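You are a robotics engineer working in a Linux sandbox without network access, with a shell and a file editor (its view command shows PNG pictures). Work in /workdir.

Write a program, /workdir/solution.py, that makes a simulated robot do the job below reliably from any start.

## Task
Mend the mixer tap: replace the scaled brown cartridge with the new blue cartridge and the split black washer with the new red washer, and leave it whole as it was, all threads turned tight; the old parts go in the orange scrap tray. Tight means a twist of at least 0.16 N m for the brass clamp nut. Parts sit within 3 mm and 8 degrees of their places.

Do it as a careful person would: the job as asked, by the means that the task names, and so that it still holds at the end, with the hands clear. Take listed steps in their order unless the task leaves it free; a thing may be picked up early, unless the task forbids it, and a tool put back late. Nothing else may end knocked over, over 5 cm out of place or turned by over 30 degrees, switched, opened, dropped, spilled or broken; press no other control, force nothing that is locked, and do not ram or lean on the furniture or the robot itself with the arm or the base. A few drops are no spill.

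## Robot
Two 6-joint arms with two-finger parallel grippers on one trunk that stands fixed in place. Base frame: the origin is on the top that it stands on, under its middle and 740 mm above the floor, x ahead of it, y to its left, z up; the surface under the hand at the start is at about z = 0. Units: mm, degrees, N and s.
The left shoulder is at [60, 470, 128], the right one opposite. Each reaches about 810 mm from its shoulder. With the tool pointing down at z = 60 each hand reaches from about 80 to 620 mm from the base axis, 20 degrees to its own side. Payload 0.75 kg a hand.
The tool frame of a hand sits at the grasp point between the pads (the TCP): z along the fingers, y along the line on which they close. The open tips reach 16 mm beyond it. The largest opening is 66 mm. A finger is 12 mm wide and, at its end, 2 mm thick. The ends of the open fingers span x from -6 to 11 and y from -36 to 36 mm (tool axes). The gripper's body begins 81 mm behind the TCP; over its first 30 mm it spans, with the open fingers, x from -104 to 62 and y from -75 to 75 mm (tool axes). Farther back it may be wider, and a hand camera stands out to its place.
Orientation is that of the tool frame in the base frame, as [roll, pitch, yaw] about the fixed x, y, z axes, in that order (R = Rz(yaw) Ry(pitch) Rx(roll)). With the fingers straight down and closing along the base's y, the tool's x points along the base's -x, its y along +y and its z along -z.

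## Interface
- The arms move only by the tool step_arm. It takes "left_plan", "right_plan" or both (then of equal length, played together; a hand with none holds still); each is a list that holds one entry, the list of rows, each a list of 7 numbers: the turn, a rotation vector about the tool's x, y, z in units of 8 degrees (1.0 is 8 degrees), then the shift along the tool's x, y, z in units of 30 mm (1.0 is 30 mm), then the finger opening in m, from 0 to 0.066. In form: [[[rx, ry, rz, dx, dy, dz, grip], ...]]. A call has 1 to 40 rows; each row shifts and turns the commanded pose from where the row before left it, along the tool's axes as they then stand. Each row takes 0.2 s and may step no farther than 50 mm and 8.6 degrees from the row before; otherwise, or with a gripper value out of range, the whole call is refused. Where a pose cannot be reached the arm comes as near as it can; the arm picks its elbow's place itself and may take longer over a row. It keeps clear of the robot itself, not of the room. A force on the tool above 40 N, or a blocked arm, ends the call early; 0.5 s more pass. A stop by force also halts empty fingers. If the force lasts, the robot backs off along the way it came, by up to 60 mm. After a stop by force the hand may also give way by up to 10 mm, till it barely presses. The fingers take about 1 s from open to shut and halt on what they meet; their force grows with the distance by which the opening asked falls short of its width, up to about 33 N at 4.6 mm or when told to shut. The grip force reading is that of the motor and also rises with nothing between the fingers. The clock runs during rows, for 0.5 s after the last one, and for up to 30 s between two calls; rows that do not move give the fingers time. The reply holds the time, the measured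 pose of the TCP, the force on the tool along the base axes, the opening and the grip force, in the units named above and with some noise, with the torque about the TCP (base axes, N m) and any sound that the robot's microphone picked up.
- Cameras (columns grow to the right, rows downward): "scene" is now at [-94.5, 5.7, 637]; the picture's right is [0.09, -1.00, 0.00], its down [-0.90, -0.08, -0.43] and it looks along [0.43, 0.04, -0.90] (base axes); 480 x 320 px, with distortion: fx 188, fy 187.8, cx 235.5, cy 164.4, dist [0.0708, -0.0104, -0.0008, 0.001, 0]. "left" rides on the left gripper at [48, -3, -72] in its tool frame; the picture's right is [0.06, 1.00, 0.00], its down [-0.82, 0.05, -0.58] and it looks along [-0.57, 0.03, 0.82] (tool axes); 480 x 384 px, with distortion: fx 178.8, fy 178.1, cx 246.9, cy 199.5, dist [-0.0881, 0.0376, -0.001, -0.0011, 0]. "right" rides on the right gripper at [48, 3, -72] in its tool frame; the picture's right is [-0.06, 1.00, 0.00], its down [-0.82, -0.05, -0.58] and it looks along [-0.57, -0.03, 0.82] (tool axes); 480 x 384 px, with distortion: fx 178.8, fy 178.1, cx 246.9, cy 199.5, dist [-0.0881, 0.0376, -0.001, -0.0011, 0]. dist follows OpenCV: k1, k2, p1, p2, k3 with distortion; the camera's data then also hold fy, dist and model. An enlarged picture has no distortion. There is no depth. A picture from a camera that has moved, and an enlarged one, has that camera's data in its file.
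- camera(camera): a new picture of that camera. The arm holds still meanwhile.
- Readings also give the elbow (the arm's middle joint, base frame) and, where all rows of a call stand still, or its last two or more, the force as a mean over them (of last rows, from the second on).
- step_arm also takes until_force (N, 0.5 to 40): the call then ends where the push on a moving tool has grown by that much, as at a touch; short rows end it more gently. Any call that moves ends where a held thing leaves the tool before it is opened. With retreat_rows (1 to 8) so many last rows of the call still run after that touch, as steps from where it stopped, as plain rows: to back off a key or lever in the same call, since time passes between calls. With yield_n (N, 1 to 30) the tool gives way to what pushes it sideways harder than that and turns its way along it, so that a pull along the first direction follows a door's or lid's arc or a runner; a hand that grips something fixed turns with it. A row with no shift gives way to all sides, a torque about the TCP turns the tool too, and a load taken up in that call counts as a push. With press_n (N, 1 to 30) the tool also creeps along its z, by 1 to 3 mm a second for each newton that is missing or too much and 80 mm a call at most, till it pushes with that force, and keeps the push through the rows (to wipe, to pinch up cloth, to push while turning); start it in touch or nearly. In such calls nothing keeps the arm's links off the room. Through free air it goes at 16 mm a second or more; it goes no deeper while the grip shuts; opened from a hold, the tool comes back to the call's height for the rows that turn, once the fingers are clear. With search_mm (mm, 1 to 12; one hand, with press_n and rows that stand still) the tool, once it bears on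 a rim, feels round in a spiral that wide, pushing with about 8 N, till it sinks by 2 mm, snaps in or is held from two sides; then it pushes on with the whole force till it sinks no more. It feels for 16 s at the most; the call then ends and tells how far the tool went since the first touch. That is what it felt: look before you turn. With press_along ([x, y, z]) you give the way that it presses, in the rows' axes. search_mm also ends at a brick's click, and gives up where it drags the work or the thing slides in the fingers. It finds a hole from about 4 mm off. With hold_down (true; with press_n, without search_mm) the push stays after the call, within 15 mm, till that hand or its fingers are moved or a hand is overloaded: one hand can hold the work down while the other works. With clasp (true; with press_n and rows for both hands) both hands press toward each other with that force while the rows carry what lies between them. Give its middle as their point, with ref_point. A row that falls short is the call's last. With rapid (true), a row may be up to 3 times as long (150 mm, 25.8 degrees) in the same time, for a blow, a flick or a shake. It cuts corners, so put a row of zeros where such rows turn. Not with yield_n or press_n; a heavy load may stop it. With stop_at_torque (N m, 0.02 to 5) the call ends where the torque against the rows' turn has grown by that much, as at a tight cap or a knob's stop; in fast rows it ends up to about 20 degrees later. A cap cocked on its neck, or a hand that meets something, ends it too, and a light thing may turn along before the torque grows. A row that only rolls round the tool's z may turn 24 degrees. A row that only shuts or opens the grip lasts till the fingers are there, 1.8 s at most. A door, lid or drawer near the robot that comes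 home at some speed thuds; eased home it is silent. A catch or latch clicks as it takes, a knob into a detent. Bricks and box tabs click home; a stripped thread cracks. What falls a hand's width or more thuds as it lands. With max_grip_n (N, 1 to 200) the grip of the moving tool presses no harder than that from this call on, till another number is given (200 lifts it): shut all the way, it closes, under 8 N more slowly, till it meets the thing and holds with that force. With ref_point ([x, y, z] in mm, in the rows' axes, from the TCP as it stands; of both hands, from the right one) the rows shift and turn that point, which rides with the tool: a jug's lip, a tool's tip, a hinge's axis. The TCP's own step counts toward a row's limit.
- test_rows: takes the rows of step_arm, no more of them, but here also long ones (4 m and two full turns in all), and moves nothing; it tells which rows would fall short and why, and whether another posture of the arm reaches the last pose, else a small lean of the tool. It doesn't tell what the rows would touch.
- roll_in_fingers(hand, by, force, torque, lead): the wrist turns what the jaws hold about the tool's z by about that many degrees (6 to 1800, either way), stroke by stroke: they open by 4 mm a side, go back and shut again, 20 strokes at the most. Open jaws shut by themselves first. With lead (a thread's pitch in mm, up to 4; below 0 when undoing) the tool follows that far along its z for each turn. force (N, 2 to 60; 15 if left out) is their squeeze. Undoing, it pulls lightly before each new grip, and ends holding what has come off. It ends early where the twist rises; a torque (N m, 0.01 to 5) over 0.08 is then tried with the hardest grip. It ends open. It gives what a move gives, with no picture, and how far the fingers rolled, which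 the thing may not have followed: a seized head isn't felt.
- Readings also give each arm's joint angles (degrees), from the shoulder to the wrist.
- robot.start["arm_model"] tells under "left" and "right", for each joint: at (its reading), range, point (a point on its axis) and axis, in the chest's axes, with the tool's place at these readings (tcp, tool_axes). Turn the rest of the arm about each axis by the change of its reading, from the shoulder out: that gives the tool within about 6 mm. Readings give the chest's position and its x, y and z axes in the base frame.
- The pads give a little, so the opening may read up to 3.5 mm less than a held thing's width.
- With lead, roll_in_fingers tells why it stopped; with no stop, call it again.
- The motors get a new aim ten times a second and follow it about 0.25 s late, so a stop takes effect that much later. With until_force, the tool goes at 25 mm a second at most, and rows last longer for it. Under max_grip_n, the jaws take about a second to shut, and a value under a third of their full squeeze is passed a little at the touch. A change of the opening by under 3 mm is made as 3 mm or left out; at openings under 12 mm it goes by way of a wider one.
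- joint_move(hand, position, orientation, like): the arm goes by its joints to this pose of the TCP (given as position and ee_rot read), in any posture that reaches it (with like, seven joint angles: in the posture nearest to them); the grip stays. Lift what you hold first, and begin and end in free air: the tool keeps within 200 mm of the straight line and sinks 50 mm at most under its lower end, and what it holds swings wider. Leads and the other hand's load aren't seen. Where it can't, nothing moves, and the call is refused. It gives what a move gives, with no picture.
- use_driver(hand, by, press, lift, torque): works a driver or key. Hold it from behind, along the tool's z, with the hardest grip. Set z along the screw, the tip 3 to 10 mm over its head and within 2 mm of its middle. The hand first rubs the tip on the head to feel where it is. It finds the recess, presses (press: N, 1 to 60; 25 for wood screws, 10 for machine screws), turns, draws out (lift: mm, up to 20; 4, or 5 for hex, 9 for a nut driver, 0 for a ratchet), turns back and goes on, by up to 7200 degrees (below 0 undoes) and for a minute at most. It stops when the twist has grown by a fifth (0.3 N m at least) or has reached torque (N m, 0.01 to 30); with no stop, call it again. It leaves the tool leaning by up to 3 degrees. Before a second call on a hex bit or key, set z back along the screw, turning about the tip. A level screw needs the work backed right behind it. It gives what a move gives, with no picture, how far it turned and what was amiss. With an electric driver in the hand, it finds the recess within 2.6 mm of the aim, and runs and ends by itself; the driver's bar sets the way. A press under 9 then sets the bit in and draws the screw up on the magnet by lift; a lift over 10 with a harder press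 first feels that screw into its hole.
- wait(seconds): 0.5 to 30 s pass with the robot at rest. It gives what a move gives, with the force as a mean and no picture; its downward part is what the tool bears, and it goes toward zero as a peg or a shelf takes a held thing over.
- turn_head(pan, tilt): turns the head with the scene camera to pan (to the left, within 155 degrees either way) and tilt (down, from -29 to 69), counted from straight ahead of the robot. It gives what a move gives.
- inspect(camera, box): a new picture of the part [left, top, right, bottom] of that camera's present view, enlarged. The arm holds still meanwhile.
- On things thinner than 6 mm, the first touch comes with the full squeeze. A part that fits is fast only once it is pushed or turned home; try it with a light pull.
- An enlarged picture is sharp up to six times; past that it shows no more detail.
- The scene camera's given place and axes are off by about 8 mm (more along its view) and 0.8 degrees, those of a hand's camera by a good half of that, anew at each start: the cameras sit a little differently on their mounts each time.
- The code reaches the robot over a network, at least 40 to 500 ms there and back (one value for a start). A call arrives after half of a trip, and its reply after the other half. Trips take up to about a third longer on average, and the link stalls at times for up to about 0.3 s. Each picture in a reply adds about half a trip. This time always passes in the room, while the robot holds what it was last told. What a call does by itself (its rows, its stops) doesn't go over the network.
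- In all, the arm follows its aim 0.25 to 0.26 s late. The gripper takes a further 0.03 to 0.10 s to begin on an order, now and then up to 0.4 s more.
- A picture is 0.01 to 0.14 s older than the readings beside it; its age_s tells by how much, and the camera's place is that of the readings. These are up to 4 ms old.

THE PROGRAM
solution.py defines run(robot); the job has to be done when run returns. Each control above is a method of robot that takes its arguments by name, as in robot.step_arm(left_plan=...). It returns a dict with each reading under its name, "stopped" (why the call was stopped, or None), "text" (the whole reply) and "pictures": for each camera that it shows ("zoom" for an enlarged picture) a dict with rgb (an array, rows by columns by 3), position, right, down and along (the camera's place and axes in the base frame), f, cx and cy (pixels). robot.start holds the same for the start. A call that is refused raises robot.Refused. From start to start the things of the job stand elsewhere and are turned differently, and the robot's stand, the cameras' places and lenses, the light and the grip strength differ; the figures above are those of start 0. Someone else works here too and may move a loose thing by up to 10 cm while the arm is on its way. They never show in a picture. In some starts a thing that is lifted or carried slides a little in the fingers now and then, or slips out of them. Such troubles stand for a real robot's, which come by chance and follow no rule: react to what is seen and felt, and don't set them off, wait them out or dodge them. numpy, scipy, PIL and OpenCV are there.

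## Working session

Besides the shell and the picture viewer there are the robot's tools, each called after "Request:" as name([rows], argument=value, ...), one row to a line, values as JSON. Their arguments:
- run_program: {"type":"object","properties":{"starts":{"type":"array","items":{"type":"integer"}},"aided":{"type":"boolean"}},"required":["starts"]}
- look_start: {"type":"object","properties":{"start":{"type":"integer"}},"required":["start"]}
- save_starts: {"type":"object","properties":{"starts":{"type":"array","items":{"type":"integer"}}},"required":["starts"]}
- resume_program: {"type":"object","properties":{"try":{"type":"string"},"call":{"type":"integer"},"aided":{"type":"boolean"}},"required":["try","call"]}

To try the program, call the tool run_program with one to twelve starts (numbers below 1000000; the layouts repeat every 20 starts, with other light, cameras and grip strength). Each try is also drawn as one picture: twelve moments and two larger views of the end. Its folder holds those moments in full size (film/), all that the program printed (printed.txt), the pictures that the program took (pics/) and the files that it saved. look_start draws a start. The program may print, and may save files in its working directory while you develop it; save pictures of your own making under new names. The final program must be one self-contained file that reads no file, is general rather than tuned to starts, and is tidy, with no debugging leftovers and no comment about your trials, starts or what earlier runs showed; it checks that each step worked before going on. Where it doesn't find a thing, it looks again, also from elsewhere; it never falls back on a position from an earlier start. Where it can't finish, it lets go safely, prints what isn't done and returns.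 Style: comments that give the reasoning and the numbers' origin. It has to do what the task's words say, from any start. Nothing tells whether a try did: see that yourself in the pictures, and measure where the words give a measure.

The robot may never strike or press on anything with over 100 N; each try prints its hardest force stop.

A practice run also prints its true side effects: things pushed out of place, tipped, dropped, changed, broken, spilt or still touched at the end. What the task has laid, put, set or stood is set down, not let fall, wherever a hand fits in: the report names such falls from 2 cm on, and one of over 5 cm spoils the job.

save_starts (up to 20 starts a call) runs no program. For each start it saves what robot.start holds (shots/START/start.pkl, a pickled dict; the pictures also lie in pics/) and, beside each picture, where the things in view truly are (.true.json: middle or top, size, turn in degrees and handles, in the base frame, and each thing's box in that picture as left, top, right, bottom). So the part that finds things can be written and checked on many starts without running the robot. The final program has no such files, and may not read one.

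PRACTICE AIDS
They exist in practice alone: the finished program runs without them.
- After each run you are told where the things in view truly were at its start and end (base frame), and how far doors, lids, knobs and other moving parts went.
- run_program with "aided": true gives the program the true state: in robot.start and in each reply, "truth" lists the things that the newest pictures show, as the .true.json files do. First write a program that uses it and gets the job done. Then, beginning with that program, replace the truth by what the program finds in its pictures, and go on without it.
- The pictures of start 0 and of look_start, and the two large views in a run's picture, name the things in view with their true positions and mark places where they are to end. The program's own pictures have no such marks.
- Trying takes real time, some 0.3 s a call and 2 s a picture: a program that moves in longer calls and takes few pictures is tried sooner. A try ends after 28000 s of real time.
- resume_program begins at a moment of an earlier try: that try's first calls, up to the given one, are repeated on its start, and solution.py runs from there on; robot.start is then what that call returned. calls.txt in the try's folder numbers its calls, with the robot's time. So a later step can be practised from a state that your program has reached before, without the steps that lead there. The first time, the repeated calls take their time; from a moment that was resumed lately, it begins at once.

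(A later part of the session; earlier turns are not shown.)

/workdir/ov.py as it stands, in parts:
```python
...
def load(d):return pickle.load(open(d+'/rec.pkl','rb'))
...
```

```bash
cd /workdir && cat s4_room.py s5_bench.py
```

```text
# ---------------------------------------------------------------------------------------------
# Room for the hand
# ---------------------------------------------------------------------------------------------

class Room:
    """What stands on the table, as points on its surfaces."""

    def __init__(self, things):
        self.things = things
        self.fixed = {"post": np.concatenate([pillar(22, 420), pillar(48, 25)])}

    def add_tap(self, pose):
        self.fixed["tap"] = pose(np.concatenate([slab(-55, 55, 75, 10), slab(25, 128, 16, 66),
                                                 pillar(26, 131), pillar(6, 148)]))

    def add_leaflet(self, pose):
        self.fixed["leaflet"] = pose([[x, y, 265 - 2.75 * abs(x + 96)] for x in np.arange(0, -193, -6)
                                      for y in np.arange(-215, 216, 14)])

    def points(self, without=()):
        return np.concatenate([cloud for name, cloud in self.fixed.items() if name not in without]
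                              + [thing.pose(thing.cloud) for thing in self.things
                                 if thing.pose is not None and thing not in without])

    @staticmethod
    def gap(points, p, R, opening):
        """Distance from the points to the hand: the fingers in four slices, camera and body."""
        boxes = np.array([(-1 - 0.36 * b, 9 + 0.2 * b, opening / 2 + 2 + 0.43 * b, TIP - b, TIP - a)
                          for a, b in ((0, 10), (10, 25), (25, 55), (55, 97))]
                         + [(30, 64, 24, -100, -58), (-104, 62, 75, -220, -81)])
        local = ((points[np.hypot(*(points - p)[:, :2].T) < 230] - p) @ R)[:, None]
        low, high = boxes[:, [0, 2, 3]] * [1, -1, 1], boxes[:, [1, 2, 4]]
        return np.linalg.norm(np.maximum(np.maximum(low - local, local - high), 0), axis=2).min(initial=99)

    def best(self, arm, options, opening, without=()):
        """Of the hand poses (p, R, cost), the one in reach with most room for its cost, or None."""
        points, best, top = self.points(without), None, -np.inf
        for p, R, cost in sorted(options, key=lambda option: option[2]):
            if 25 - cost <= top:
                break
            if arm.overreach(p, R) > 0 or abs(arm.roll_at(p, heading(R @ FINGERS_DOWN))) > arm.ROLL_LIMIT:
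                continue
            gap = self.gap(points, p, R, opening)
            if gap > 2 and min(gap, 25) - cost > top:
                best, top = (p, R), min(gap, 25) - cost
        return best

    def spot(self, part, arms, near, front, keep_free=None):
        """A free place on the table for a part, which all these arms reach with the fingers down."""
        points = self.points([part])
        if "leaflet" in self.fixed:           # its place is known least well
            points = np.r_[points, self.fixed["leaflet"] + front[:, 0] * 50]
        if keep_free is not None:
            points = np.r_[points, keep_free(pillar(25, 10))]
        places = np.array([[x, y, 0.0] for x in range(60, 470, 10) for y in range(-380, 381, 10)])
        for arm in arms:
            span = np.hypot(*(places - arm.shoulder)[:, :2].T)
            places = places[(span > 230) & (span < 570)]
        rim = (part.cloud[part.cloud[:, 2] == part.height] @ front.T)[:, :2]
        gaps = cKDTree(points[:, :2]).query(places[:, None, :2] + rim, distance_upper_bound=70)[0].min(1)
        # The hand's body reaches 62 mm towards the post, so places near that count as narrow.
        gaps = np.minimum(np.minimum(gaps, 65), np.hypot(places[:, 0], places[:, 1]) - 100)
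        if not (gaps > 22).any():
            raise Trouble("there is no free place for the " + part.name)
        return Pose(places[(gaps - np.linalg.norm(places - near, axis=1) / 15 - 99 * (gaps <= 22)).argmax()], front)


# ---------------------------------------------------------------------------------------------
# Finding, picking and placing
# ---------------------------------------------------------------------------------------------

CRUISE = 205.0                                # at this height of the TCP a held part clears the tap
ALL_ROUND = range(-180, 180, 15)


class Bench:
    """The two arms, the cameras and all that is known of the things on the table."""

    def __init__(self, robot):
        self.robot = robot
        self.arms = [Arm(robot, "right"), Arm(robot, "left")]
        self.handle = Part("handle", HANDLE, 22, 21, 135, 3, ("blue", 0.08, 21, 8, 50),
                           twists=(0, -25, 25, 180), lever=83)
        self.shroud = Part("shroud", cap_shape(25.5, 44.5, "any", None), 25.5, 44.5, 86, 12,
                           ("dark", 0.2, 44, 120, 600))
        self.nut = Part("nut", cap_shape(22.05, 39, "brass", "brass"), 22, 39, 88.5, 9, ("brass", 0.2, 35, 700, 3500))
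        self.old_washer = Part("old washer", washer_shape("dark"), 16, 8, 116, 3, ("dark", 0.3, 6, 250, 1100), 8)
        self.old_cartridge = Part("old cartridge", cartridge_shape("any"), 15, 82, 66, 36,
                                  ("brass", 0.2, 75, 30, 400))
        self.washer = Part("new washer", washer_shape("red"), 16, 8, 116, 2, ("red", 0.25, 6, 200, 1100), 5)
        self.cartridge = Part("new cartridge", cartridge_shape("blue"), 15, 82, 66, 20, ("blue", 0.15, 33, 250, 2500),
                              twists=(0, -15, 15, -30, 30, -45, 45, 180, -150, 150))
        self.tray = Part("tray", TRAY, 0.1, 25, 0, 0, ("orange", 0.35, 24, 9000, 26000))
        self.tray.cloud = np.concatenate([oblong(75, 55, 14) + UP * z for z in (12, 25)])
        for part in (self.handle, self.shroud, self.nut, self.old_washer, self.old_cartridge):
            part.on_tap = True
        self.room = Room([self.handle, self.shroud, self.nut, self.old_washer, self.old_cartridge,
                          self.washer, self.cartridge, self.tray])
        self.busy = None                      # the arm that is out over the table
        self.tap = {}                         # the tap's pose as each arm reads it
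        self.lens, self.aside = None, np.eye(3)

    # -- moving about --

    def travel(self, arm, p, R, within=2.0):
        """Up, across at the cruising height, and down to p; the other arm gets out of the way."""
        if self.busy not in (None, arm):
            self.rest(self.busy)
        self.busy = arm
        if np.hypot(*(p - arm.p)[:2]) > 20 or np.abs(angles(R @ arm.R.T)).max() > 20:
            z = max(CRUISE, min(p[2], arm.p[2]))
            if arm.p[2] < z - 8:
                arm.move(at_height(arm.p, z))
            # The hand's body needs 160 mm from the post to turn.
            for place, axes in ((arm.p, arm.R), (p, R)):
                distance = np.hypot(place[0], place[1])
                if distance < 150:
                    arm.move(at_height(place * 160 / distance, z), axes)
            arm.move(at_height(p, max(z, p[2])), R)
        if arm.p[2] > p[2] + 40:              # a long move may end 8 mm off
            arm.settle(at_height(p, arm.p[2]), R, 4)
            arm.move(p + UP * 10, R)
        arm.settle(p, R, within)

    def rest(self, arm):
        """To the arm's own side, where it is clear of the work and of the scene camera's view."""
        self.travel(arm, np.array([190.0, np.sign(arm.shoulder[1]) * 340, 250]), upright(0), 6)
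        self.busy = None

    # -- looking --

    def scene(self, points):
        R, p = self.aside @ camera_axes(self.lens), np.array(self.lens["position"], float)
        picture = self.robot.inspect(camera="scene", box=frame(self.lens, R, p, points))["pictures"]["zoom"]
        return View(picture, R, p)

    def sight(self, arm, shape, guess, margin):
        """An enlarged picture of a shape that is no farther than margin from the guess."""
        edges = guess(shape.outline((arm.pose(arm.eye_p) - guess.p) @ guess.R)[0])
        return arm.look(np.concatenate([edges + step for step in block((0, 0), margin + 3, -3, 3)]))

    def measure(self, arm, shape, guess, reach, shift, tilt=0.4, yaw=0.01, heights=(0,)):
        self.view = self.sight(arm, shape, guess, reach)
        found = search(self.view, shape, variants(guess, heights=heights), reach)
        return fit(self.view, shape, found, shift, tilt, yaw)

    def check_camera(self, arm):
        """The fingers show how the camera really sits on the hand."""
        arm.fingers(WIDE)
        view = arm.look(arm.pose([[x, y, z] for x in (-8, 8) for y in (-44, 44) for z in (-10, 22)]))
        view.hand = None
        pose = fit(view, FINGERS, search(view, FINGERS, variants(arm.pose, heights=range(-9, 10, 3)), 11), 4, 0.45, 0.45)
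        if pose.match < 0.8:
            raise Trouble("the %s camera does not show its fingers" % arm.side)
        arm.eye_R, arm.eye_p = pose.R.T @ view.R, (view.p - pose.p) @ pose.R

    def check_wrist(self, arm, tap):
        """Sights the dots on the tap from several places, which gives its pose and the wrist's skew."""
        dots, sights = tap([DOT_X, 0, 156]), []
        home = at_height(arm.shoulder - dots, 0)
        near = max(0.0, np.linalg.norm(home) - 525)          # the reach at the cruising height
        home /= np.linalg.norm(home)
        for back, aside, z in ((40, 0, 270), (5, 40, 205), (5, -40, 205), (0, 0, 190), (60, 0, 205), (20, 0, 240)):
            if len(sights) == 4:
                break
            p = at_height(dots + home * (near + back) + np.cross(UP, home) * aside, z)
            # The camera looks between the fingers, so it has to be on the side away from the dots.
            away = p - dots + home * 15
            self.travel(arm, p, upright(np.degrees(np.arctan2(-away[1], -away[0]))), 4)
            view = arm.look(block(dots, 22 if sights else 45, 146, 166))
            pairs = dot_pairs(view, 156)
            if len(pairs) == 1:
                sights.append((arm.p, arm.q, np.c_[(pairs[0] - view.centre) / view.f, [1, 1]]))
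                dots = view.on_level(pairs[0], 156).mean(0)

        def misses(x):
            result = [x[:3] * 0.03]           # a skew of 3 degrees weighs as a miss of 0.1 mm
            for p, q, rays in sights:
                R = arm.chain(q + np.r_[0, 0, 0, x[:3]])[1]
                local = ((x[3:6] + np.outer([1, -1], [x[6], x[7], 0]) - p) @ R - arm.eye_p) @ arm.eye_R
                result.append((local - rays * local[:, 2:])[:, :2].ravel())
            return np.concatenate(result)

        solved = least_squares(misses, np.r_[0, 0, 0, dots, tap.R[:2, 1] * DOT_Y])
        if len(sights) < 4 or solved.fun.std() > 0.8:
            raise Trouble("the %s camera cannot sight the tap" % arm.side)
        arm.skew[3:], dots, half = solved.x[:3], solved.x[3:6], at_height(solved.x[6:], 0)
        arm.note_pose(arm.p, arm.read_R, arm.q)
        self.tap[arm] = under_dots(dots + half, dots - half, 156)
        return solved.fun.std()

    def tiles(self, z):
        """Enlarged scene pictures that cover the table in reach, its middle first."""
        for x, y in ((260, 0), (260, -260), (260, 260), (60, -130), (60, 130), (460, -130), (460, 130)):
            yield self.scene([[x + a, y + b, z] for a in (-125, 125) for b in (-160, 160)])

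    def survey(self):
        for arm in self.arms:
            self.rest(arm)
        self.robot.turn_head(pan=0, tilt=60)
        self.lens = self.robot.camera(camera="scene")["pictures"]["scene"]
        for view in self.tiles(156):
            pairs = dot_pairs(view, 156)
            if pairs:                         # the leaflet shows such dots too, but stands farther off
                dots = min((view.on_level(pair, 156) for pair in pairs), key=lambda pair: pair[0][0])
                break
        else:
            raise Trouble("the tap is not in sight")
        tap = under_dots(*dots, 156)
        self.room.add_tap(tap)
        # The right arm does the fitting, unless the tap is near the end of its reach only.
        right, left = (arm.overreach(tap([0, 0, 160])) for arm in self.arms)
        self.main, self.helper = self.arms[::-1] if right > max(left + 35, -10) else self.arms
        for arm in (self.helper, self.main):
            self.check_camera(arm)
            self.check_wrist(arm, tap)
        self.rest(self.main)
        tap = self.tap[self.main]
        self.room.add_tap(tap)
        # The scene camera sits a little askew; the dots, whose place is now known, show by how much.
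        self.aside = Rotation.align_vectors([tap([DOT_X, 0, 156]) - view.p], [dots.mean(0) - view.p])[0].as_matrix() @ self.aside
        view = self.scene([[x, y, 0] for x in (20, 620) for y in (-420, 420)])
        pose = search(view, LEAFLET, variants(Pose(tap([-170, 0, 0]), tap.R), range(-32, 33, 4)), 260)
        if pose.match > 0.5:
            self.room.add_leaflet(search(view, LEAFLET, variants(pose, range(-3, 4)), 25))
        for thing in (self.tray, self.washer, self.cartridge):
            thing.pose = next(iter(self.candidates(view, thing)), None)

    def candidates(self, view, part):
        """Where patches of the part's cue lie on the table, the largest first."""
        tint, level, z, least, most = part.cue
        found = []
        for middle, count, pixels in view.blobs(tint, level, 8):
            p = view.on_level(middle, z)[0]
            area = count / view.scale(p) ** 2
            if not (least < area < most and 0 < p[0] < 600 and abs(p[1]) < 520):
                continue
            pose = Pose(at_height(p, 0), match=area)
            if part is self.tray:
                centre, (a, b), yaw = cv2.minAreaRect(np.float32(view.on_level(pixels, z)[:, :2]))
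                pose = Pose(at_height(centre, 0), spin(yaw + 90 * (b > a)), area)
            elif self.tray.pose and (np.abs((p - self.tray.pose.p) @ self.tray.pose.R)[:2] < (85, 65)).all():
                continue
            # What is drawn on the leaflet seems to lie under it.
            if "leaflet" not in self.room.fixed or self.hidden_by_leaflet(view, p) is False:
                found.append(pose)
        return sorted(found, key=lambda pose: -pose.match)

    def hidden_by_leaflet(self, view, p):
        sheet = self.room.fixed["leaflet"]
        return bool(np.linalg.norm(view.project(sheet) - view.project(p), axis=1).min() < 10 * view.scale(p))

    def overlook(self, arm, pose, yaw=0.0, back=0.0):
        """Brings the hand over a place at the cruising height, turned as near to yaw as is safe."""
        options = []
        for twist in ALL_ROUND:
            R = upright(yaw + twist)
            p = at_height(pose.p + R[:, 0] * back, CRUISE)
            options.append((p, arm.in_reach(p, R), abs(twist) / 6))
        self.travel(arm, *(self.room.best(arm, options, arm.grip) or min(options, key=lambda o: o[2])[:2]), 5)

    def confirm(self, arm, part, guess):
        """The part's pose if the hand camera finds it standing near the guess, else None."""
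        self.overlook(arm, guess, wrap(guess.yaw + 180) if part is self.handle else 0.0)
        if part is self.handle:
            view = arm.look(block(guess.p, 45, 0, 25))
            pairs = dot_pairs(view, guess.p[2] + 21)
            if not pairs:
                return None
            guess = under_dots(*view.on_level(pairs[0], guess.p[2] + 21), 21)
        pose = self.measure(arm, part.shape, guess, 3 if part is self.handle else 22, (5, 5, 4),
                            yaw=8 if part in (self.handle, self.tray) else 0.01)
        if pose.match < 0.4:
            return None
        return self.front_of_cartridge(arm, squared_up(self.view, pose)) if part is self.cartridge else pose

    def front_of_cartridge(self, arm, pose):
        """The square stem leaves four ways for the rib to point; each view shows two at best."""
        first = pose.yaw % 90 - 45
        for twist in (0, 180, 45, -135, -45, 135):
            self.overlook(arm, pose, wrap(first + twist), 45)
            pose = self.measure(arm, self.cartridge.shape, pose, 9, (3, 3, 2))
            if pose.match < 0.4:
                return None
            pose = squared_up(self.view, pose)
            mark = search(self.view, MARK, variants(pose, range(0, 360, 90)), 1.0)
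            if mark.match > 0.55:
                return Pose(pose.p, mark.R)
        return None

    def leads(self, arm, part):
        """Places where a part may be: where it last was, round about there, then all over the table."""
        if part.pose:
            last = part.pose
            yield last
            for yaw in (0, 180):
                self.overlook(arm, last, yaw, 50)
                yield from self.candidates(arm.look(block(last.p, 130, 0, 40)), part)[:2]
        self.rest(self.busy or arm)
        for view in self.tiles(0):
            yield from self.candidates(view, part)[:2]

    def locate(self, arm, part):
        """Finds a part where it was last seen or, if it has moved, wherever it is now."""
        for guess in self.leads(arm, part):
            pose = self.confirm(arm, part, guess)
            if pose:
                part.pose, part.sure = pose, True
                return
        raise Trouble("the %s is not in sight" % part.name)

    # -- handling --

    def grasp(self, arm, part, pose, tips, pitches=(0,), without=()):
        """The best hand pose to take a part with the fingertips that far above its foot, or None."""
        options = []
        for twist in part.twists or ALL_ROUND:
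            yaw = twist + (pose.yaw + 180 if part.twists else 0)
            for pitch in pitches:
                R = upright(yaw) @ turn([0, pitch, 0])
                tip = pose.p + UP * (tips + 5 * abs(np.sin(np.radians(pitch))))
                options.append((tip - R @ [PAD_X, 0, TIP], R, abs(pitch) * 0.8 + abs(twist) / (15 if part.twists else 45)))
        return self.room.best(arm, options, self.ajar(part), [part, *without])

    @staticmethod
    def ajar(part):
        return min(WIDE, 2 * part.radius + 18)

    def grip(self, arm, part, pose):
        """Shuts the fingers on a part that stands at pose."""
        arm.fingers(0, part.squeeze)
        if not part.least_width < arm.opening < 2 * part.radius + 2.5:
            arm.fingers(self.ajar(part))
            raise Trouble("the fingers did not close on the " + part.name)
        part.held = arm.pose.sees(pose)
        part.held.p[1] = 0                    # the jaws have centred it
        arm.holding = part

    def let_go(self, arm):
        part, arm.holding = arm.holding, None
        arm.fingers(self.ajar(part))

    def in_hand(self, arm, standing=False):
        """Sees how the held part lies in the fingers, and gives its pose.

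        While it still stands its tilt is known. Later it can slide, and swing about the fingertips.
        """
        part = arm.holding
        shape, yaw = part.shape, 2 if part.twists else 0.01
        if part is self.washer and arm.squeeze < FIRM:
            shape = washer_shape("red", arm.opening)
            part.held.R = Rotation.align_vectors([part.held.R[:, 2]], [-UP])[0].as_matrix() @ FINGERS_DOWN
        view = self.sight(arm, shape, arm.pose @ part.held, 5)
        guess, tips = arm.pose @ part.held, arm.pose @ Pose([PAD_X, 0, TIP - 2])
        if standing:
            pose = fit(view, shape, guess, 2, 0.3, yaw, start=search(view, shape, variants(guess, heights=(-3, 0, 3)), 3))
        else:
            pose = fit(view, shape, guess, (0.7, 0.5, 2), (1.5, 5), yaw, tips)
            if pose.match < 0.85 * part.held.match:
                view = self.sight(arm, shape, guess, 8 + 0.4 * (part.height - part.tips))
                changes = np.array([(swing, slide) for swing in range(-33, 34, 3) for slide in (-3, 0, 3, 6, 9)])
                guesses = [guess.swung(arm.R[:, 1] * swing, tips.p).raised(-slide) for swing, slide in changes]
                start = search(view, shape, guesses, 2, np.abs(changes) @ [0.002, 0.005])
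                other = fit(view, shape, guess, (0.7, 0.5, 2), (1.5, 5), yaw, tips, start)
                pose = other if other.match > pose.match + 0.05 else pose
        if pose.match < 0.3:
            raise Trouble("it is not clear how the %s lies in the fingers" % part.name)
        part.held = arm.pose.sees(pose)
        return pose

    def hand_for(self, arm, pose, keyed, without=()):
        """The best hand pose that brings the held part to pose."""
        part, options = arm.holding, []
        for twist in (0,) if keyed else ALL_ROUND:
            R = spin(twist) @ pose.R @ part.held.R.T
            options.append((pose.p - R @ part.held.p, R, abs(heading(R @ FINGERS_DOWN)) / 45))
        hand = self.room.best(arm, options, self.ajar(part), [part, *without])
        if hand is None:
            raise Trouble("the hand cannot bring the %s to its place" % part.name)
        return hand

    def pick(self, arm, part):
        """Takes a part that has just been located off the table."""
        hand = self.grasp(arm, part, part.pose, part.tips, range(-24, 25, 8))
        if hand is None:
            raise Trouble("there is no room to take the " + part.name)
        p, R = hand
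        self.travel(arm, p + UP * min(part.height - part.tips + 18, 50), R)
        pose = self.measure(arm, part.shape, part.pose, 9, (3, 3, 3), yaw=3 if part.twists else 0.01)
        if pose.match < 0.4:
            raise Trouble("the %s has gone from under the hand" % part.name)
        pose = pose.plumb(0.7 * part.height)
        p, part.pose = p + pose.p - part.pose.p, pose
        arm.fingers(self.ajar(part))
        arm.settle(p + UP * 5, R, 1.5)
        arm.settle(p, R, 0.8)
        self.grip(arm, part, pose)
        part.pose = None
        self.in_hand(arm, True)
        arm.move(arm.p + UP * 30, pace=10)

    def put(self, arm, pose):
        """Stands the held part on the surface at pose."""
        part = arm.holding
        for height in (CRUISE, 0):            # it may have shifted on the way, so look at the end of that
            self.in_hand(arm)
            p, R = self.hand_for(arm, pose, part is self.handle)
            self.travel(arm, at_height(p, max(height, p[2] + 12)), R, 5 if height else 2)
        # Down in steps of 2 mm (8 N where the arm is stiffest), till the hand no longer follows.
        for height in range(6, -13, -2):
            before = arm.p[2]
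            arm.move(p + UP * height, R, pace=4, push=0)
            if arm.force[2] > 12 or (before - arm.p[2] < 0.8 and arm.p[2] > p[2] + height + 1.5):
                break
        pose = arm.pose @ part.held
        arm.move(arm.p + UP * 0.7, R, pace=4)  # so that the opening fingers drag nothing along
        part.pose = Pose(pose.p, spin(pose.yaw))
        self.let_go(arm)
        arm.move(arm.p + UP * (part.height - part.tips + 15), pace=15)
```

```bash
cd /workdir && cat s6_job.py dev.py mk.sh tr.sh lg.sh ed.py; cat dv.py ov.py
```

```text
# ---------------------------------------------------------------------------------------------
# The job
# ---------------------------------------------------------------------------------------------

class Job(Bench):

    def at_tap(self, arm, z):
        return self.tap[arm].raised(z)

    def see_on_tap(self, arm, shape, foot, top, **options):
        """Hovers over the tap with the hand empty, and measures a shape whose origin is at foot."""
        guess = self.at_tap(arm, foot)
        arm.fingers(WIDE)
        self.travel(arm, self.at_tap(arm, max(top + TIP + 8, 150)).p, upright(guess.yaw + 180), 1.5)
        return self.measure(arm, shape, guess, 4, **{"shift": (2, 2, 2), **options})

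    def pull_off(self, arm, part, pose):
        p, R = self.grasp(arm, part, pose, part.tips, range(-8, 9, 4), ["tap"])
        arm.fingers(self.ajar(part))
        self.travel(arm, p, R, 0.8)
        if part is self.nut:
            self.unscrew(arm, Pose(pose.p, pose.R))
        else:
            self.grip(arm, part, pose)
        self.in_hand(arm, True)
        clear = (102 if part is self.old_cartridge else 152) - part.seat
        p, R = at_height(arm.p, p[2]), arm.R
        arm.move(p + UP * (clear + 4), R, pace=5)
        arm.settle(p + UP * (clear + 6), R, 2)
        part.on_tap = False

    def roll(self, arm, by, **options):
        count = int(abs(by) / 22) + 1
        arm.aim[5] += by * arm.way
        arm.send([[0.0, 0.0, by / count / 8, 0.0, 0.0, 0.0, arm.grip / 1000]] * count + arm.still(1), **options)

    def grip_nut(self, arm, nut, roll, pad):
        """Turns the open hand till its last joint reads roll, and shuts it with the nut at x = pad."""
        self.roll(arm, (roll - arm.q[5]) * arm.way)
        R = arm.in_reach(nut([0, 0, self.nut.tips + TIP]), upright(arm.yaw))
        arm.settle(nut([0, 0, self.nut.tips]) - R @ [pad, 0, TIP], R, 1.0)
        self.grip(arm, self.nut, nut)

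    def stroke(self, arm, nut, by, **options):
        """Three quarters of a turn. The jaws centre the hand at both ends, which gives the nut's axis."""
        self.grip_nut(arm, nut, -by / 2 * arm.way, 1.0)
        first = arm.pose
        if by > 0:
            arm.move(arm.p, arm.R, push=3)
        self.roll(arm, by, **options)
        if not arm.stopped:
            felt = first([(arm.p - first.p) @ first.R[:, 0], 0, TIP])
            nut.p[:2] += np.clip(felt - nut.p, -2, 2)[:2]

    def unscrew(self, arm, nut):
        for count in range(12):
            self.stroke(arm, nut, -270)
            if count >= 4:                    # the thread has about 3.3 turns
                low = arm.p
                arm.move(low + UP * 10, pace=4, push=0)
                if arm.p[2] > low[2] + 6:
                    arm.move(low + UP * 2, pace=4, push=0)
                    self.let_go(arm)
                    break
            self.let_go(arm)
        else:
            raise Trouble("the nut does not come loose")
        nut.p[2] += 4
        arm.settle(nut([0, 0, self.nut.tips + TIP]), nut.yaw + 180, 2)
        self.grip_nut(arm, nut, arm.q[5], PAD_X)

    def screw_down(self, arm, nut):
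        for _ in range(10):
            self.stroke(arm, nut, 270, stop_at_torque=0.2)
            snug = arm.stopped or arm.twist > 0.15
            self.let_go(arm)
            if not snug:
                continue
            # Jaws that slide far round a tight nut run off it: the rest goes in small steps, well centred.
            self.grip_nut(arm, nut, 0, PAD_X)
            twists = []
            while len(twists) < 14 and not (twists[-2:] and min(twists[-2:]) > 0.42):
                self.roll(arm, 3)
                twists.append(arm.twist)
            self.let_go(arm)
            if min(twists[-3:]) > 0.27 or min(twists[-2:]) > 0.42:
                return
        raise Trouble("the nut does not get tight")

    def stand_by(self, arm, arms):
        """Puts the held part on a free place of the table that these arms reach."""
        tap = self.tap[arm]
        try:
            relay = self.room.spot(self.cartridge, self.arms, tap.p, tap.R) if len(arms) == 1 else None
        except Trouble:
            relay = None
        self.put(arm, self.room.spot(arm.holding, arms, tap.p, tap.R, relay))

    def park(self, part):
        arm = self.main
        if part.on_tap:
            pose = self.see_on_tap(arm, part.shape, part.seat, max(148, part.seat + part.height),
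                                   yaw=2 if part.twists else 0.01, heights=(-3, 0, 3))
            if pose.match < 0.35:
                raise Trouble("the %s is not seen on the tap" % part.name)
            part.seated = pose.plumb(part.height)
            if part is self.nut:
                self.tap[arm] = Pose(part.seated.p - UP * part.seat, self.tap[arm].R)
            self.pull_off(arm, part, part.seated)
            self.stand_by(arm, [arm])
        elif not part.sure:
            self.locate(arm, part)

    def scrap(self, part, end):
        def reaches(arm):
            return arm.overreach(self.at_tap(arm, 150).p) < 0 and arm.overreach(self.tray.pose.p + UP * 60) < -30
        if self.tray.pose is None:
            self.locate(self.arms[1], self.tray)
        arm = next(filter(reaches, (self.main, self.helper)), self.main)
        if part.on_tap:
            pose = self.see_on_tap(arm, cartridge_shape("any", 58), 66, 148, shift=(2, 2, 1), yaw=2)
            self.pull_off(arm, part, pose.plumb(70).raised(part.seat - 66))
            if not reaches(arm):
                self.stand_by(arm, self.arms)
        if not arm.holding:
            arm = min(self.arms, key=lambda arm: arm.overreach(self.tray.pose.p))
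            self.fetch(arm, part)
        self.locate(arm, self.tray)
        self.put(arm, Pose(self.tray.pose([end * 30, 0, 4])))

    def fetch(self, arm, part):
        """Takes a part off the table; the other arm brings it nearer if need be."""
        def in_reach():
            return part.pose is None or self.grasp(arm, part, part.pose, part.tips, range(-16, 17, 8))
        if in_reach():
            arm.fingers(WIDE)
            self.locate(arm, part)
        if not in_reach():
            other = self.arms[arm is self.arms[0]]
            other.fingers(WIDE)
            self.locate(other, part)
            self.pick(other, part)
            self.stand_by(other, self.arms)
            arm.fingers(WIDE)
            self.locate(arm, part)
        self.pick(arm, part)

    def slide_on(self, part, seat, entry, steps):
        """Lines the held part up above entry, lowers it by steps and looks whether it went on straight.

        entry and the steps (height, push) count from the seat. It gives the hand's pose for the seat.
        """
        arm = self.main
        keyed = bool(part.twists)
        self.in_hand(arm)
        p, R = self.hand_for(arm, seat, keyed, ["tap"])
        if np.linalg.norm(p + UP * entry - arm.p) > 10:
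            self.travel(arm, p + UP * (entry + 8), R)
            self.in_hand(arm)
        for nudge in ((0, 0), (0, 0), (0, 0), (1.2, 0), (-1.2, 0), (0, 1.2), (0, -1.2)):
            p, R = self.hand_for(arm, Pose(seat([*nudge, 0]), seat.R), keyed, ["tap"])
            arm.settle(p + UP * (entry + 3), R, 0.5)
            for height, push in steps:
                for _ in range(2):            # friction alone may hold the hand up by 4 mm
                    arm.move(p + UP * height, R, pace=4, push=push)
                    if arm.p[2] < p[2] + height + 2.5:
                        break
                else:
                    break
            pose = self.in_hand(arm)
            if pose.tilt < 5 and pose.p[2] < seat.p[2] + steps[-1][0] + 3:
                return at_height(p, arm.p[2] + seat.p[2] - pose.p[2]), R
            arm.move(p + UP * (entry + 6), R, pace=5)
            self.in_hand(arm)
        raise Trouble("the %s does not go on" % part.name)

    def press(self, p, R, pushes):
        """Pushes harder and harder, till a snap is heard."""
        arm = self.main
        for push in pushes:
            if not arm.snaps:
                arm.move(p, R, pace=4, push=push)

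    def press_top(self, pose, top, opening, pushes):
        """Presses on a part from above with the bare fingertips."""
        arm = self.main
        R = upright(pose.yaw + 180)
        p = pose.p + UP * top - R @ [PAD_X, 0, TIP]
        self.travel(arm, p + UP * 6, R, 0.8)
        arm.fingers(opening)
        self.press(p, R, pushes)
        arm.move(p + UP * 10, R, pace=5)

    def rise(self):
        self.let_go(self.main)
        self.main.move(at_height(self.main.p, self.at_tap(self.main, 180).p[2]), pace=15)

    def fit_cartridge(self):
        arm, part = self.main, self.cartridge
        neck = self.see_on_tap(arm, NECK, 0, 98).plumb(97)
        seat = Pose(neck.p + UP * part.seat, self.tap[arm].R)
        self.fetch(arm, part)
        p, R = self.slide_on(part, seat, 33, ((29, 2), (24, 5), (18, 6)))
        self.let_go(arm)
        # The fingers take it again higher up, or they would meet the neck.
        arm.settle(p + UP * 36, R, 1)
        self.grip(arm, part, seat.raised(18))
        arm.move(p + UP * 27, R, pace=4, push=6)
        self.press(p + UP * 18, R, (6, 10, 15))
        self.rise()
        self.stem = self.see_on_tap(arm, cartridge_shape("blue", 33), 66, 148, yaw=3).plumb(66)
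        if self.stem.match < 0.4 or abs(self.stem.p[2] - seat.p[2]) > 3:
            raise Trouble("the new cartridge is not home")

    def fit_washer(self):
        arm, part = self.main, self.washer
        seat = self.stem.raised(50)
        self.fetch(arm, part)
        self.slide_on(part, seat, 32, ((19, 0),))
        arm.fingers(0, FIRM)                  # round the stem it can't fold any more
        p, R = self.slide_on(part, seat, 16, ((13, 1), (8, 1)))
        self.press(p + UP, R, (2, 5))
        self.rise()
        pose = self.see_on_tap(arm, part.shape, 116, 148, tilt=4)
        if pose.match < 0.4 or pose.tilt > 6 or abs(pose.p[2] - seat.p[2]) > 3:
            raise Trouble("the new washer is not home")

    def fit_nut(self):
        arm, part = self.main, self.nut
        self.fetch(arm, part)
        p, R = self.slide_on(part, part.seated, 60, ((44, 0), (33, 0), (24, 0), (15, 0), (9, 1), (5, 3)))
        self.press(p + UP * 5, R, (5,))
        self.let_go(arm)
        self.screw_down(arm, part.seated.raised(3))
        arm.move(self.at_tap(arm, 180).p, pace=15)
        pose = self.see_on_tap(arm, part.shape, part.seat, 148)
        if pose.match < 0.4 or abs(pose.p[2] - part.seated.p[2]) > 2:
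            raise Trouble("the nut is not home")

    def fit_shroud(self):
        arm, part = self.main, self.shroud
        self.fetch(arm, part)
        arm.snaps = 0
        p, R = self.slide_on(part, part.seated, 62, ((46, 0), (37, 1), (25, 1), (13, 1), (4, 2)))
        self.press(p, R, (6, 12, 18, 24))
        self.rise()
        if not arm.snaps:
            self.press_top(part.seated, part.height, 34, (10, 20, 28, 34))
        self.see_on_tap(arm, part.shape, part.seat, 148)
        if not arm.snaps:
            raise Trouble("the shroud does not snap home")

    def fit_handle(self):
        arm, part = self.main, self.handle
        stem = self.see_on_tap(arm, cartridge_shape("blue", 58), 66, 148, shift=(2, 2, 1), yaw=3).plumb(82)
        seat = stem.raised(part.seat - 66)
        self.fetch(arm, part)
        arm.snaps = 0
        p, R = self.slide_on(part, seat, 13, ((10, 2), (5, 3)))
        self.press(p, R, (4, 10, 16, 22))
        self.rise()
        if not arm.snaps:
            self.press_top(seat, part.height, 12, (10, 20, 28, 34))
        self.see_on_tap(arm, part.shape, part.seat, 156, yaw=3)
        if not arm.snaps:
            raise Trouble("the handle does not snap home")

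    def recover(self):
        for arm in self.arms:
            if arm.holding:
                arm.fingers(0, arm.holding.squeeze)
                self.stand_by(arm, [arm])
            elif arm is self.busy:
                arm.fingers(WIDE)
                arm.move(at_height(arm.p, max(arm.p[2], CRUISE)))

    def attempt(self, step, *arguments):
        for count in range(3):
            try:
                if count:
                    self.recover()
                return step(*arguments)
            except Trouble as trouble:
                last = trouble
                if "home" in str(trouble):
                    break
        raise last

    def run(self):
        self.attempt(self.survey)
        for part in (self.handle, self.shroud, self.nut):
            self.attempt(self.park, part)
        self.attempt(self.scrap, self.old_washer, 1)
        self.attempt(self.scrap, self.old_cartridge, -1)
        for step in (self.fit_cartridge, self.fit_washer, self.fit_nut, self.fit_shroud, self.fit_handle):
            self.attempt(step)
        self.rest(self.main)


def run(robot):
    Job(robot).run()

# ======== dev hooks ========
import pickle,time,traceback,sys,functools
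np.set_printoptions(precision=1,suppress=True,linewidth=250,floatmode='fixed')
LOG=open('log.txt','w');MOV=open('moves.txt','w');REC=[];ST=dict(t=0,depth=0,n=0,truth={},path=[])
def log(*a): print('%4d %5.0f'%(ST['n'],ST['t']),' '*ST['depth'],*a,file=LOG,flush=True)
def short(x):
    if isinstance(x,Part):return x.name
    if isinstance(x,Arm):return x.side[0]
    if isinstance(x,Pose):return 'P%s y%.0f t%.1f m%.2f'%(x.p,x.yaw,x.tilt,x.match)
    if isinstance(x,np.ndarray):return str(x) if x.ndim==1 else 'R%.0f'%heading(x@FINGERS_DOWN)
    if isinstance(x,(Shape,View)):return ''
    if isinstance(x,(tuple,list)):return '('+' '.join(short(y) for y in x)+')'
    if isinstance(x,float):return '%.2f'%x
    return str(x)[:40]
def trace(cls,name):
    f=getattr(cls,name)
    @functools.wraps(f)
    def g(self,*a,**k):
        log('>',name,*[short(x) for x in a]);ST['depth']+=1;ST['path'].append(name+':'+','.join(x.name for x in a if isinstance(x,Part)))
        try:r=f(self,*a,**k)
        except Exception as e:log('!!',name,type(e).__name__,e);raise
        finally:ST['depth']-=1;ST['path'].pop()
        if r is not None:log('<',name,short(r))
        return r
    setattr(cls,name,g)
for c in(Bench,Job):
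    for n,f in list(vars(c).items()):
        if callable(f) and not isinstance(f,staticmethod) and n not in('__init__','travel','sight','scene','measure','tiles','candidates','hidden_by_leaflet','overlook','grasp','hand_for','at_tap','roll','stroke','grip_nut','grip','let_go','rest','rise','press','run','attempt','leads','on_table','free_of'):trace(c,n)
_fit=fit
def vd(view):return dict(rgb=view.rgb.astype(np.uint8),f=view.f,centre=view.centre,R=view.R,p=view.p,hand=view.hand)
def fit(view,shape,pose,*a,**k):
    r=_fit(view,shape,pose,*a,**k)
    REC.append(dict(v=vd(view),shape=shape.__dict__,guess=ST.get('guess',pose).__dict__.copy(),start=pose.__dict__.copy(),pose=r.__dict__.copy(),args=[x.__dict__ if isinstance(x,Pose) else x for x in a],kw={n:x.__dict__ if isinstance(x,Pose) else x for n,x in k.items()},path='/'.join(ST['path']),n=ST['n'],truth=ST['truth'],opt=ST.get('opt')))
    g=ST.pop('guess',pose);log('fit#%d'%(len(REC)-1),'s%.2f'%pose.match,short(r),'d',r.p-g.p,'rot',angles(r.R@g.R.T))
    return r
_sight=Bench.sight
def sight(self,arm,shape,guess,*a,**k):ST['guess']=guess;ST['opt']=(a,k);return _sight(self,arm,shape,guess,*a,**k)
Bench.sight=sight
_look=Arm.look
def look(self,*a):
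    p0=self.p;v=_look(self,*a);print(ST['n'],self.side[0],'look drift',self.p-p0,file=MOV,flush=True);ST['last']=v;return v
Arm.look=look
_search=search
def search(view,shape,gs,*a,**k):
    r=_search(view,shape,gs,*a,**k);pose=gs[0]
    if shape in(MARK,LEAFLET):
        REC.append(dict(v=vd(view),shape=shape.__dict__,guess=pose.__dict__.copy(),start=pose.__dict__.copy(),pose=r.__dict__.copy(),args=[x.__dict__ if isinstance(x,Pose) else x for x in a],kw={n:x.__dict__ if isinstance(x,Pose) else x for n,x in k.items()},path='/'.join(ST['path'])+'/search',n=ST['n'],truth=ST['truth']));log('search#%d'%(len(REC)-1),short(r))
    return r
_move=Arm.move
def move(self,p,yaw=None,pace=30.,push=None,**k):
    p0=self.p;_move(self,p,yaw,pace,push,**k)
    R=self.in_reach(np.array(p),upright(yaw) if np.ndim(yaw)==0 else yaw) if yaw is not None else self.R
    print(ST['n'],self.side[0],'to',np.array(p),'d',p-p0,'err',self.p-p,'rot',angles(self.R@R.T),'push',push,'F',self.force,'lag',np.array2string(self.aim-self.q,precision=2),file=MOV,flush=True)
    if push is not None:log('push',push,'to',np.array(p),'err',self.p-p,'F',self.force,'op',self.opening)
Arm.move=move
_fingers=Arm.fingers
def fingers(self,o,f=None):
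    p0=self.p;_fingers(self,o,f);print(ST['n'],self.side[0],'fingers',o,'drift',self.p-p0,file=MOV,flush=True)
    if o==0:log('shut',self.side[0],self.opening,'at',self.p,'yaw %.0f'%self.yaw)
Arm.fingers=fingers
_roll=Job.roll
def roll(self,arm,by,**k):
    _roll(self,arm,by,**k)
    if arm.grip==0:log('roll',round(by),'twist',arm.twist,'p',arm.p,'F',arm.force,'q5 %.1f aim %.1f'%(arm.q[5],arm.aim[5]),'op',arm.opening)
Job.roll=roll
class Spy:
    def __init__(self,r):self._r=r;self.start=r.start;self.Refused=r.Refused
    def __getattr__(self,n):
        f=getattr(self._r,n)
        def g(**k):
            r=f(**k);ST['n']+=1;ST['t']=r.get('time_s',ST['t'])
            if r.get('stopped'):log('STOP',r['stopped'])
            for l in r['text'].split('\n'):
                if 'heard' in l:log('HEARD',l[:150])
            if r.get('truth') and r.get('pictures'):
                for t in r['truth']:
                    if 'centre' in t:
                        o=ST['truth'].get(t['name']);ST['truth']={**ST['truth'],t['name']:t}
                        if o is None or np.abs(np.subtract(o['centre'],t['centre'])).max()>0.5 or o['tilt']!=t['tilt']:log('    T',t['name'],t['centre'],'y',t['yaw'],'t',t['tilt'],t['foot_top_z'])
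            return r
        return g
_run=run
def run(robot):
    t=time.time()
    try:_run(Spy(robot))
    except Exception:log('Traceback',traceback.format_exc()[-1200:]);print('EXC',traceback.format_exc().split('\n')[-2])
    finally:pickle.dump(REC,open('rec.pkl','wb'));log('END real %.0f'%(time.time()-t))
#!/bin/bash
cd /workdir; cat s1_arm.py s2_view.py s3_parts.py s4_room.py s5_bench.py s6_job.py > final.py
if [ "$1" = final ]; then cp final.py solution.py; else cat final.py dev.py > solution.py; fi
python3 -m py_compile solution.py && python3 -m pyflakes final.py 2>/dev/null; true
#!/bin/bash
# tr.sh RUN : troubles per start
for d in runs/$1_start*; do echo "== ${d##*start} $(tail -1 $d/log.txt | awk '{print $1,$2,$5}')"; grep "!!\|STOP\|thud" $d/log.txt | grep -v "torque grew" | sed 's/; the commanded.*//; s/(the readings.*//' | awk '{k=$1; if(k!=last || /STOP|HEARD/ || prev ~ /STOP|HEARD/) print; last=k; prev=$0}' | tr -s ' ' | cut -c1-140; done
#!/bin/bash
# lg.sh RUN START FROM TO [moves]
awk -v a=$3 -v b=$4 '$1+0>=a && $1+0<=b' runs/$1_start$2/${5:-log}.txt | grep -v "> in_hand\|< in_hand\|< see_on\|< confirm\|look drift" | tr -s ' ' | sed 's/\[ /[/g; s/; the commanded.*//' | cut -c1-${W:-130}
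def sub(f,a,b,n=1):
    s=open(f).read();assert s.count(a)>=1,(f,a);open(f,'w').write(s.replace(a,b) if n==0 else s.replace(a,b,n))
# offline helpers on top of the solution's sources
import glob,pickle,json,sys,os
exec(open('/workdir/s1_arm.py').read())
exec(open('/workdir/s2_view.py').read())
if os.path.exists('/workdir/s3_parts.py'):exec(open('/workdir/s3_parts.py').read())
np.set_printoptions(precision=2,suppress=True,linewidth=220,floatmode='fixed')
def mk(d):
    v=View(dict(rgb=d['rgb'],f=d['f'],cx=d['centre'][0],cy=d['centre'][1]),d['R'],d['p']);v.hand=d['hand'];return v
def scene(p): return View(p,camera_axes(p),np.array(p['position'],float))
def draw(v,shape=None,pose=None,gamma=.7,text='',k=1):
    im=np.uint8(np.clip((v.rgb/255)**gamma*255,0,255))
    if k!=1:im=cv2.resize(im,None,fx=k,fy=k,interpolation=cv2.INTER_CUBIC)
    im=np.ascontiguousarray(im)
    if shape is not None:
        for s,p in zip(*((shape,pose) if isinstance(shape,list) else ([shape],[pose]))):
            _,px,n,t=visible_edges(v,s,p)
            for u,tt in zip(px,t):cv2.circle(im,tuple(np.round(((u+.5)*k-.5)*8).astype(int)),6,(255,255,0) if tt=='any' else (0,255,0),-1,cv2.LINE_AA,3)
    if text:cv2.putText(im,text,(3,16),0,.55,(0,255,255),1,cv2.LINE_AA)
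    return im
def sheet(ims,cols,scale=1.,out='/tmp/m.png'):
    h=max(i.shape[0] for i in ims);w=max(i.shape[1] for i in ims);M=np.zeros((h*((len(ims)+cols-1)//cols),w*cols,3),np.uint8)
    for k,i in enumerate(ims):M[k//cols*h:k//cols*h+i.shape[0],k%cols*w:k%cols*w+i.shape[1]]=i
    cv2.imwrite(out,cv2.resize(M,None,fx=scale,fy=scale,interpolation=cv2.INTER_AREA)[...,::-1])
# ov.py RUNDIR [filter|ids] : overlay sheet of recorded fits
from dv import *
def load(d):return pickle.load(open(d+'/rec.pkl','rb'))
def P(d):return Pose(d['p'],d['R'],d['match'])
def S(d):s=Shape();s.__dict__.update(d);return s
if __name__=='__main__':
    ims=[]
    for d in sorted(glob.glob('runs/'+sys.argv[1])):
        for k,r in enumerate(load(d)):
            a=sys.argv[2]
            if (a[0].isdigit() and any(int(x.split('-')[0])<=k<=int(x.split('-')[-1]) for x in a.split(','))) or (not a[0].isdigit() and __import__('re').search(a,r['path'])):
                ims.append(draw(mk(r['v']),S(r['shape']),P(r['pose']),text='%s #%d %.2f %s'%(d.split('start')[1],k,r['pose']['match'],r['path'].split('/')[-1][:22])))
    cols=int(sys.argv[3]) if len(sys.argv)>3 else 6
    print(len(ims));sheet(ims[:30],cols,min(1,3.9/cols))
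```

```bash
cd /workdir; ls runs | tail -30; ls shots; nproc
```

```text
028_start0
028_start101
028_start107
028_start108
028_start112
028_start116
029_start0
029_start1
029_start2
029_start3
030_start1
030_start2
030_start4
030_start5
031_start10
031_start11
031_start12
031_start13
031_start14
031_start15
031_start16
031_start17
031_start6
031_start7
031_start8
031_start9
032_start0
032_start11
032_start4
032_start6
0
1
10
11
12
13
14
15
16
17
18
19
2
3
4
5
6
7
8
9
2
```

View /workdir/start0/pics/000_scene.png

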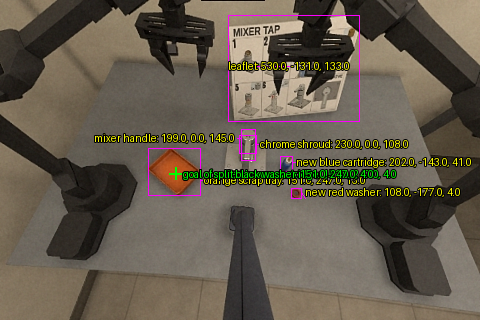

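```bash
cd /workdir && python3 - <<'E'
import json,glob
for n in range(20):
    f=glob.glob(f'shots/{n}/**/*scene*.true.json',recursive=True)[0]
    d=json.load(open(f))
    if n==0: print(json.dumps(d)[:2500])
    th=d if isinstance(d,list) else d.get('things',d)
    print(n,' | '.join('%s %s y%s'%(t['name'].split()[-1][:5],[round(x) for x in t['centre'][:2]],round(t.get('yaw',0))) for t in th if 'centre' in t and 'handle' not in t['name']))
E
```

```text
{"time_s": 0.0, "things": [{"name": "new blue cartridge", "centre": [202.0, -143.0, 41.0], "size": [30.0, 33.0, 82.0], "yaw": 46.0, "tilt": 0, "foot_top_z": [0.0, 82.0], "box": [280, 156, 292, 171]}, {"name": "new red washer", "centre": [108.0, -177.0, 4.0], "size": [31.0, 31.0, 8.0], "yaw": 168.0, "tilt": 0, "foot_top_z": [0.0, 8.0], "box": [291, 188, 301, 198]}, {"name": "chrome shroud", "centre": [230.0, 0.0, 108.0], "size": [51.0, 51.0, 44.0], "yaw": -90.0, "tilt": 0, "foot_top_z": [86.0, 131.0], "box": [239, 135, 256, 153]}, {"name": "mixer handle", "centre": [199.0, 0.0, 145.0], "size": [44.0, 105.0, 21.0], "yaw": -90.0, "tilt": 0, "foot_top_z": [135.0, 156.0], "box": [241, 129, 255, 160]}, {"name": "scrap tray", "top": [151.0, 247.0, 4.0], "size": [144.0, 104.0], "yaw": -124.0}, {"name": "leaflet", "centre": [530.0, -131.0, 133.0], "size": [420.0, 193.0, 265.0], "yaw": -79.0, "tilt": 0, "foot_top_z": [0.0, 265.0], "box": [228, 15, 359, 121]}, {"name": "orange scrap tray", "centre": [151.0, 247.0, 13.0], "size": [150.0, 110.0, 25.0], "yaw": -124.0, "tilt": 0, "foot_top_z": [0.0, 25.0], "box": [148, 148, 200, 195]}]}
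0 cartr [202, -143] y46 | washe [108, -177] y168 | shrou [230, 0] y-90 | leafl [530, -131] y-79 | tray [151, 247] y-124
1 cartr [91, -143] y93 | washe [246, -264] y54 | shrou [330, -100] y-90 | tray [215, 119] y-61 | leafl [545, -69] y-99
2 cartr [154, -116] y-81 | washe [224, -211] y60 | shrou [280, -50] y-90 | leafl [491, 2] y-94 | tray [185, 256] y-96
3 cartr [299, -272] y-156 | washe [184, -147] y82 | shrou [330, -50] y-90 | tray [185, 193] y-94 | leafl [622, -69] y-78
4 cartr [245, -234] y122 | washe [323, -104] y-51 | shrou [330, 50] y-90 | tray [180, 213] y-63 | leafl [577, 112] y-110
5 cartr [101, -144] y82 | washe [373, -112] y-155 | shrou [330, 0] y-90 | tray [176, 138] y-69 | leafl [529, 85] y-89
6 cartr [141, -213] y115 | washe [216, -268] y-72 | shrou [180, -50] y-90 | leafl [459, -134] y-72 | tray [147, 260] y-95
7 cartr [237, 75] y101 | washe [76, -253] y8 | shrou [180, -50] y-90 | leafl [412, -37] y-94 | tray [193, 217] y-125
8 cartr [416, -177] y123 | washe [278, -239] y-155 | shrou [330, -100] y-90 | tray [287, 160] y-74 | leafl [670, -227] y-92
9 cartr [157, -159] y-97 | washe [301, -284] y-8 | shrou [330, -50] y-90 | tray [260, 108] y-127 | leafl [561, -25] y-75
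10 cartr [143, -43] y-92 | washe [375, -165] y98 | shrou [330, 0] y-90 | tray [194, 145] y-112 | leafl [600, -8] y-74
11 cartr [377, -132] y72 | washe [252, -215] y10 | shrou [280, -50] y-90 | tray [386, 223] y-89 | leafl [568, 68] y-86
12 cartr [61, -126] y-164 | washe [80, -29] y107 | shrou [230, 0] y-90 | leafl [433, -40] y-99 | tray [162, 278] y-80
13 cartr [150, -126] y-114 | washe [180, -229] y1 | shrou [280, -50] y-90 | leafl [554, -162] y-104 | tray [327, 245] y-94
14 cartr [234, -266] y173 | washe [269, -368] y-87 | shrou [230, -100] y-90 | leafl [428, -218] y-86
15 cartr [162, -269] y-73 | washe [319, -309] y0 | shrou [330, -50] y-90 | tray [286, 219] y-112 | leafl [578, -180] y-80
16 cartr [181, -334] y-21 | washe [279, -288] y-41 | shrou [330, -100] y-90 | leafl [555, -196] y-102
17 cartr [154, -67] y-80 | washe [170, -262] y0 | shrou [280, 0] y-90 | tray [335, 186] y-126 | leafl [577, 83] y-91
18 cartr [320, -150] y13 | washe [440, 58] y-19 | shrou [330, 0] y-90 | tray [212, 212] y-98 | leafl [636, 20] y-84
19 cartr [264, -272] y30 | washe [133, -232] y-43 | shrou [280, -100] y-90 | leafl [533, -76] y-71 | tray [205, 215] y-111
```

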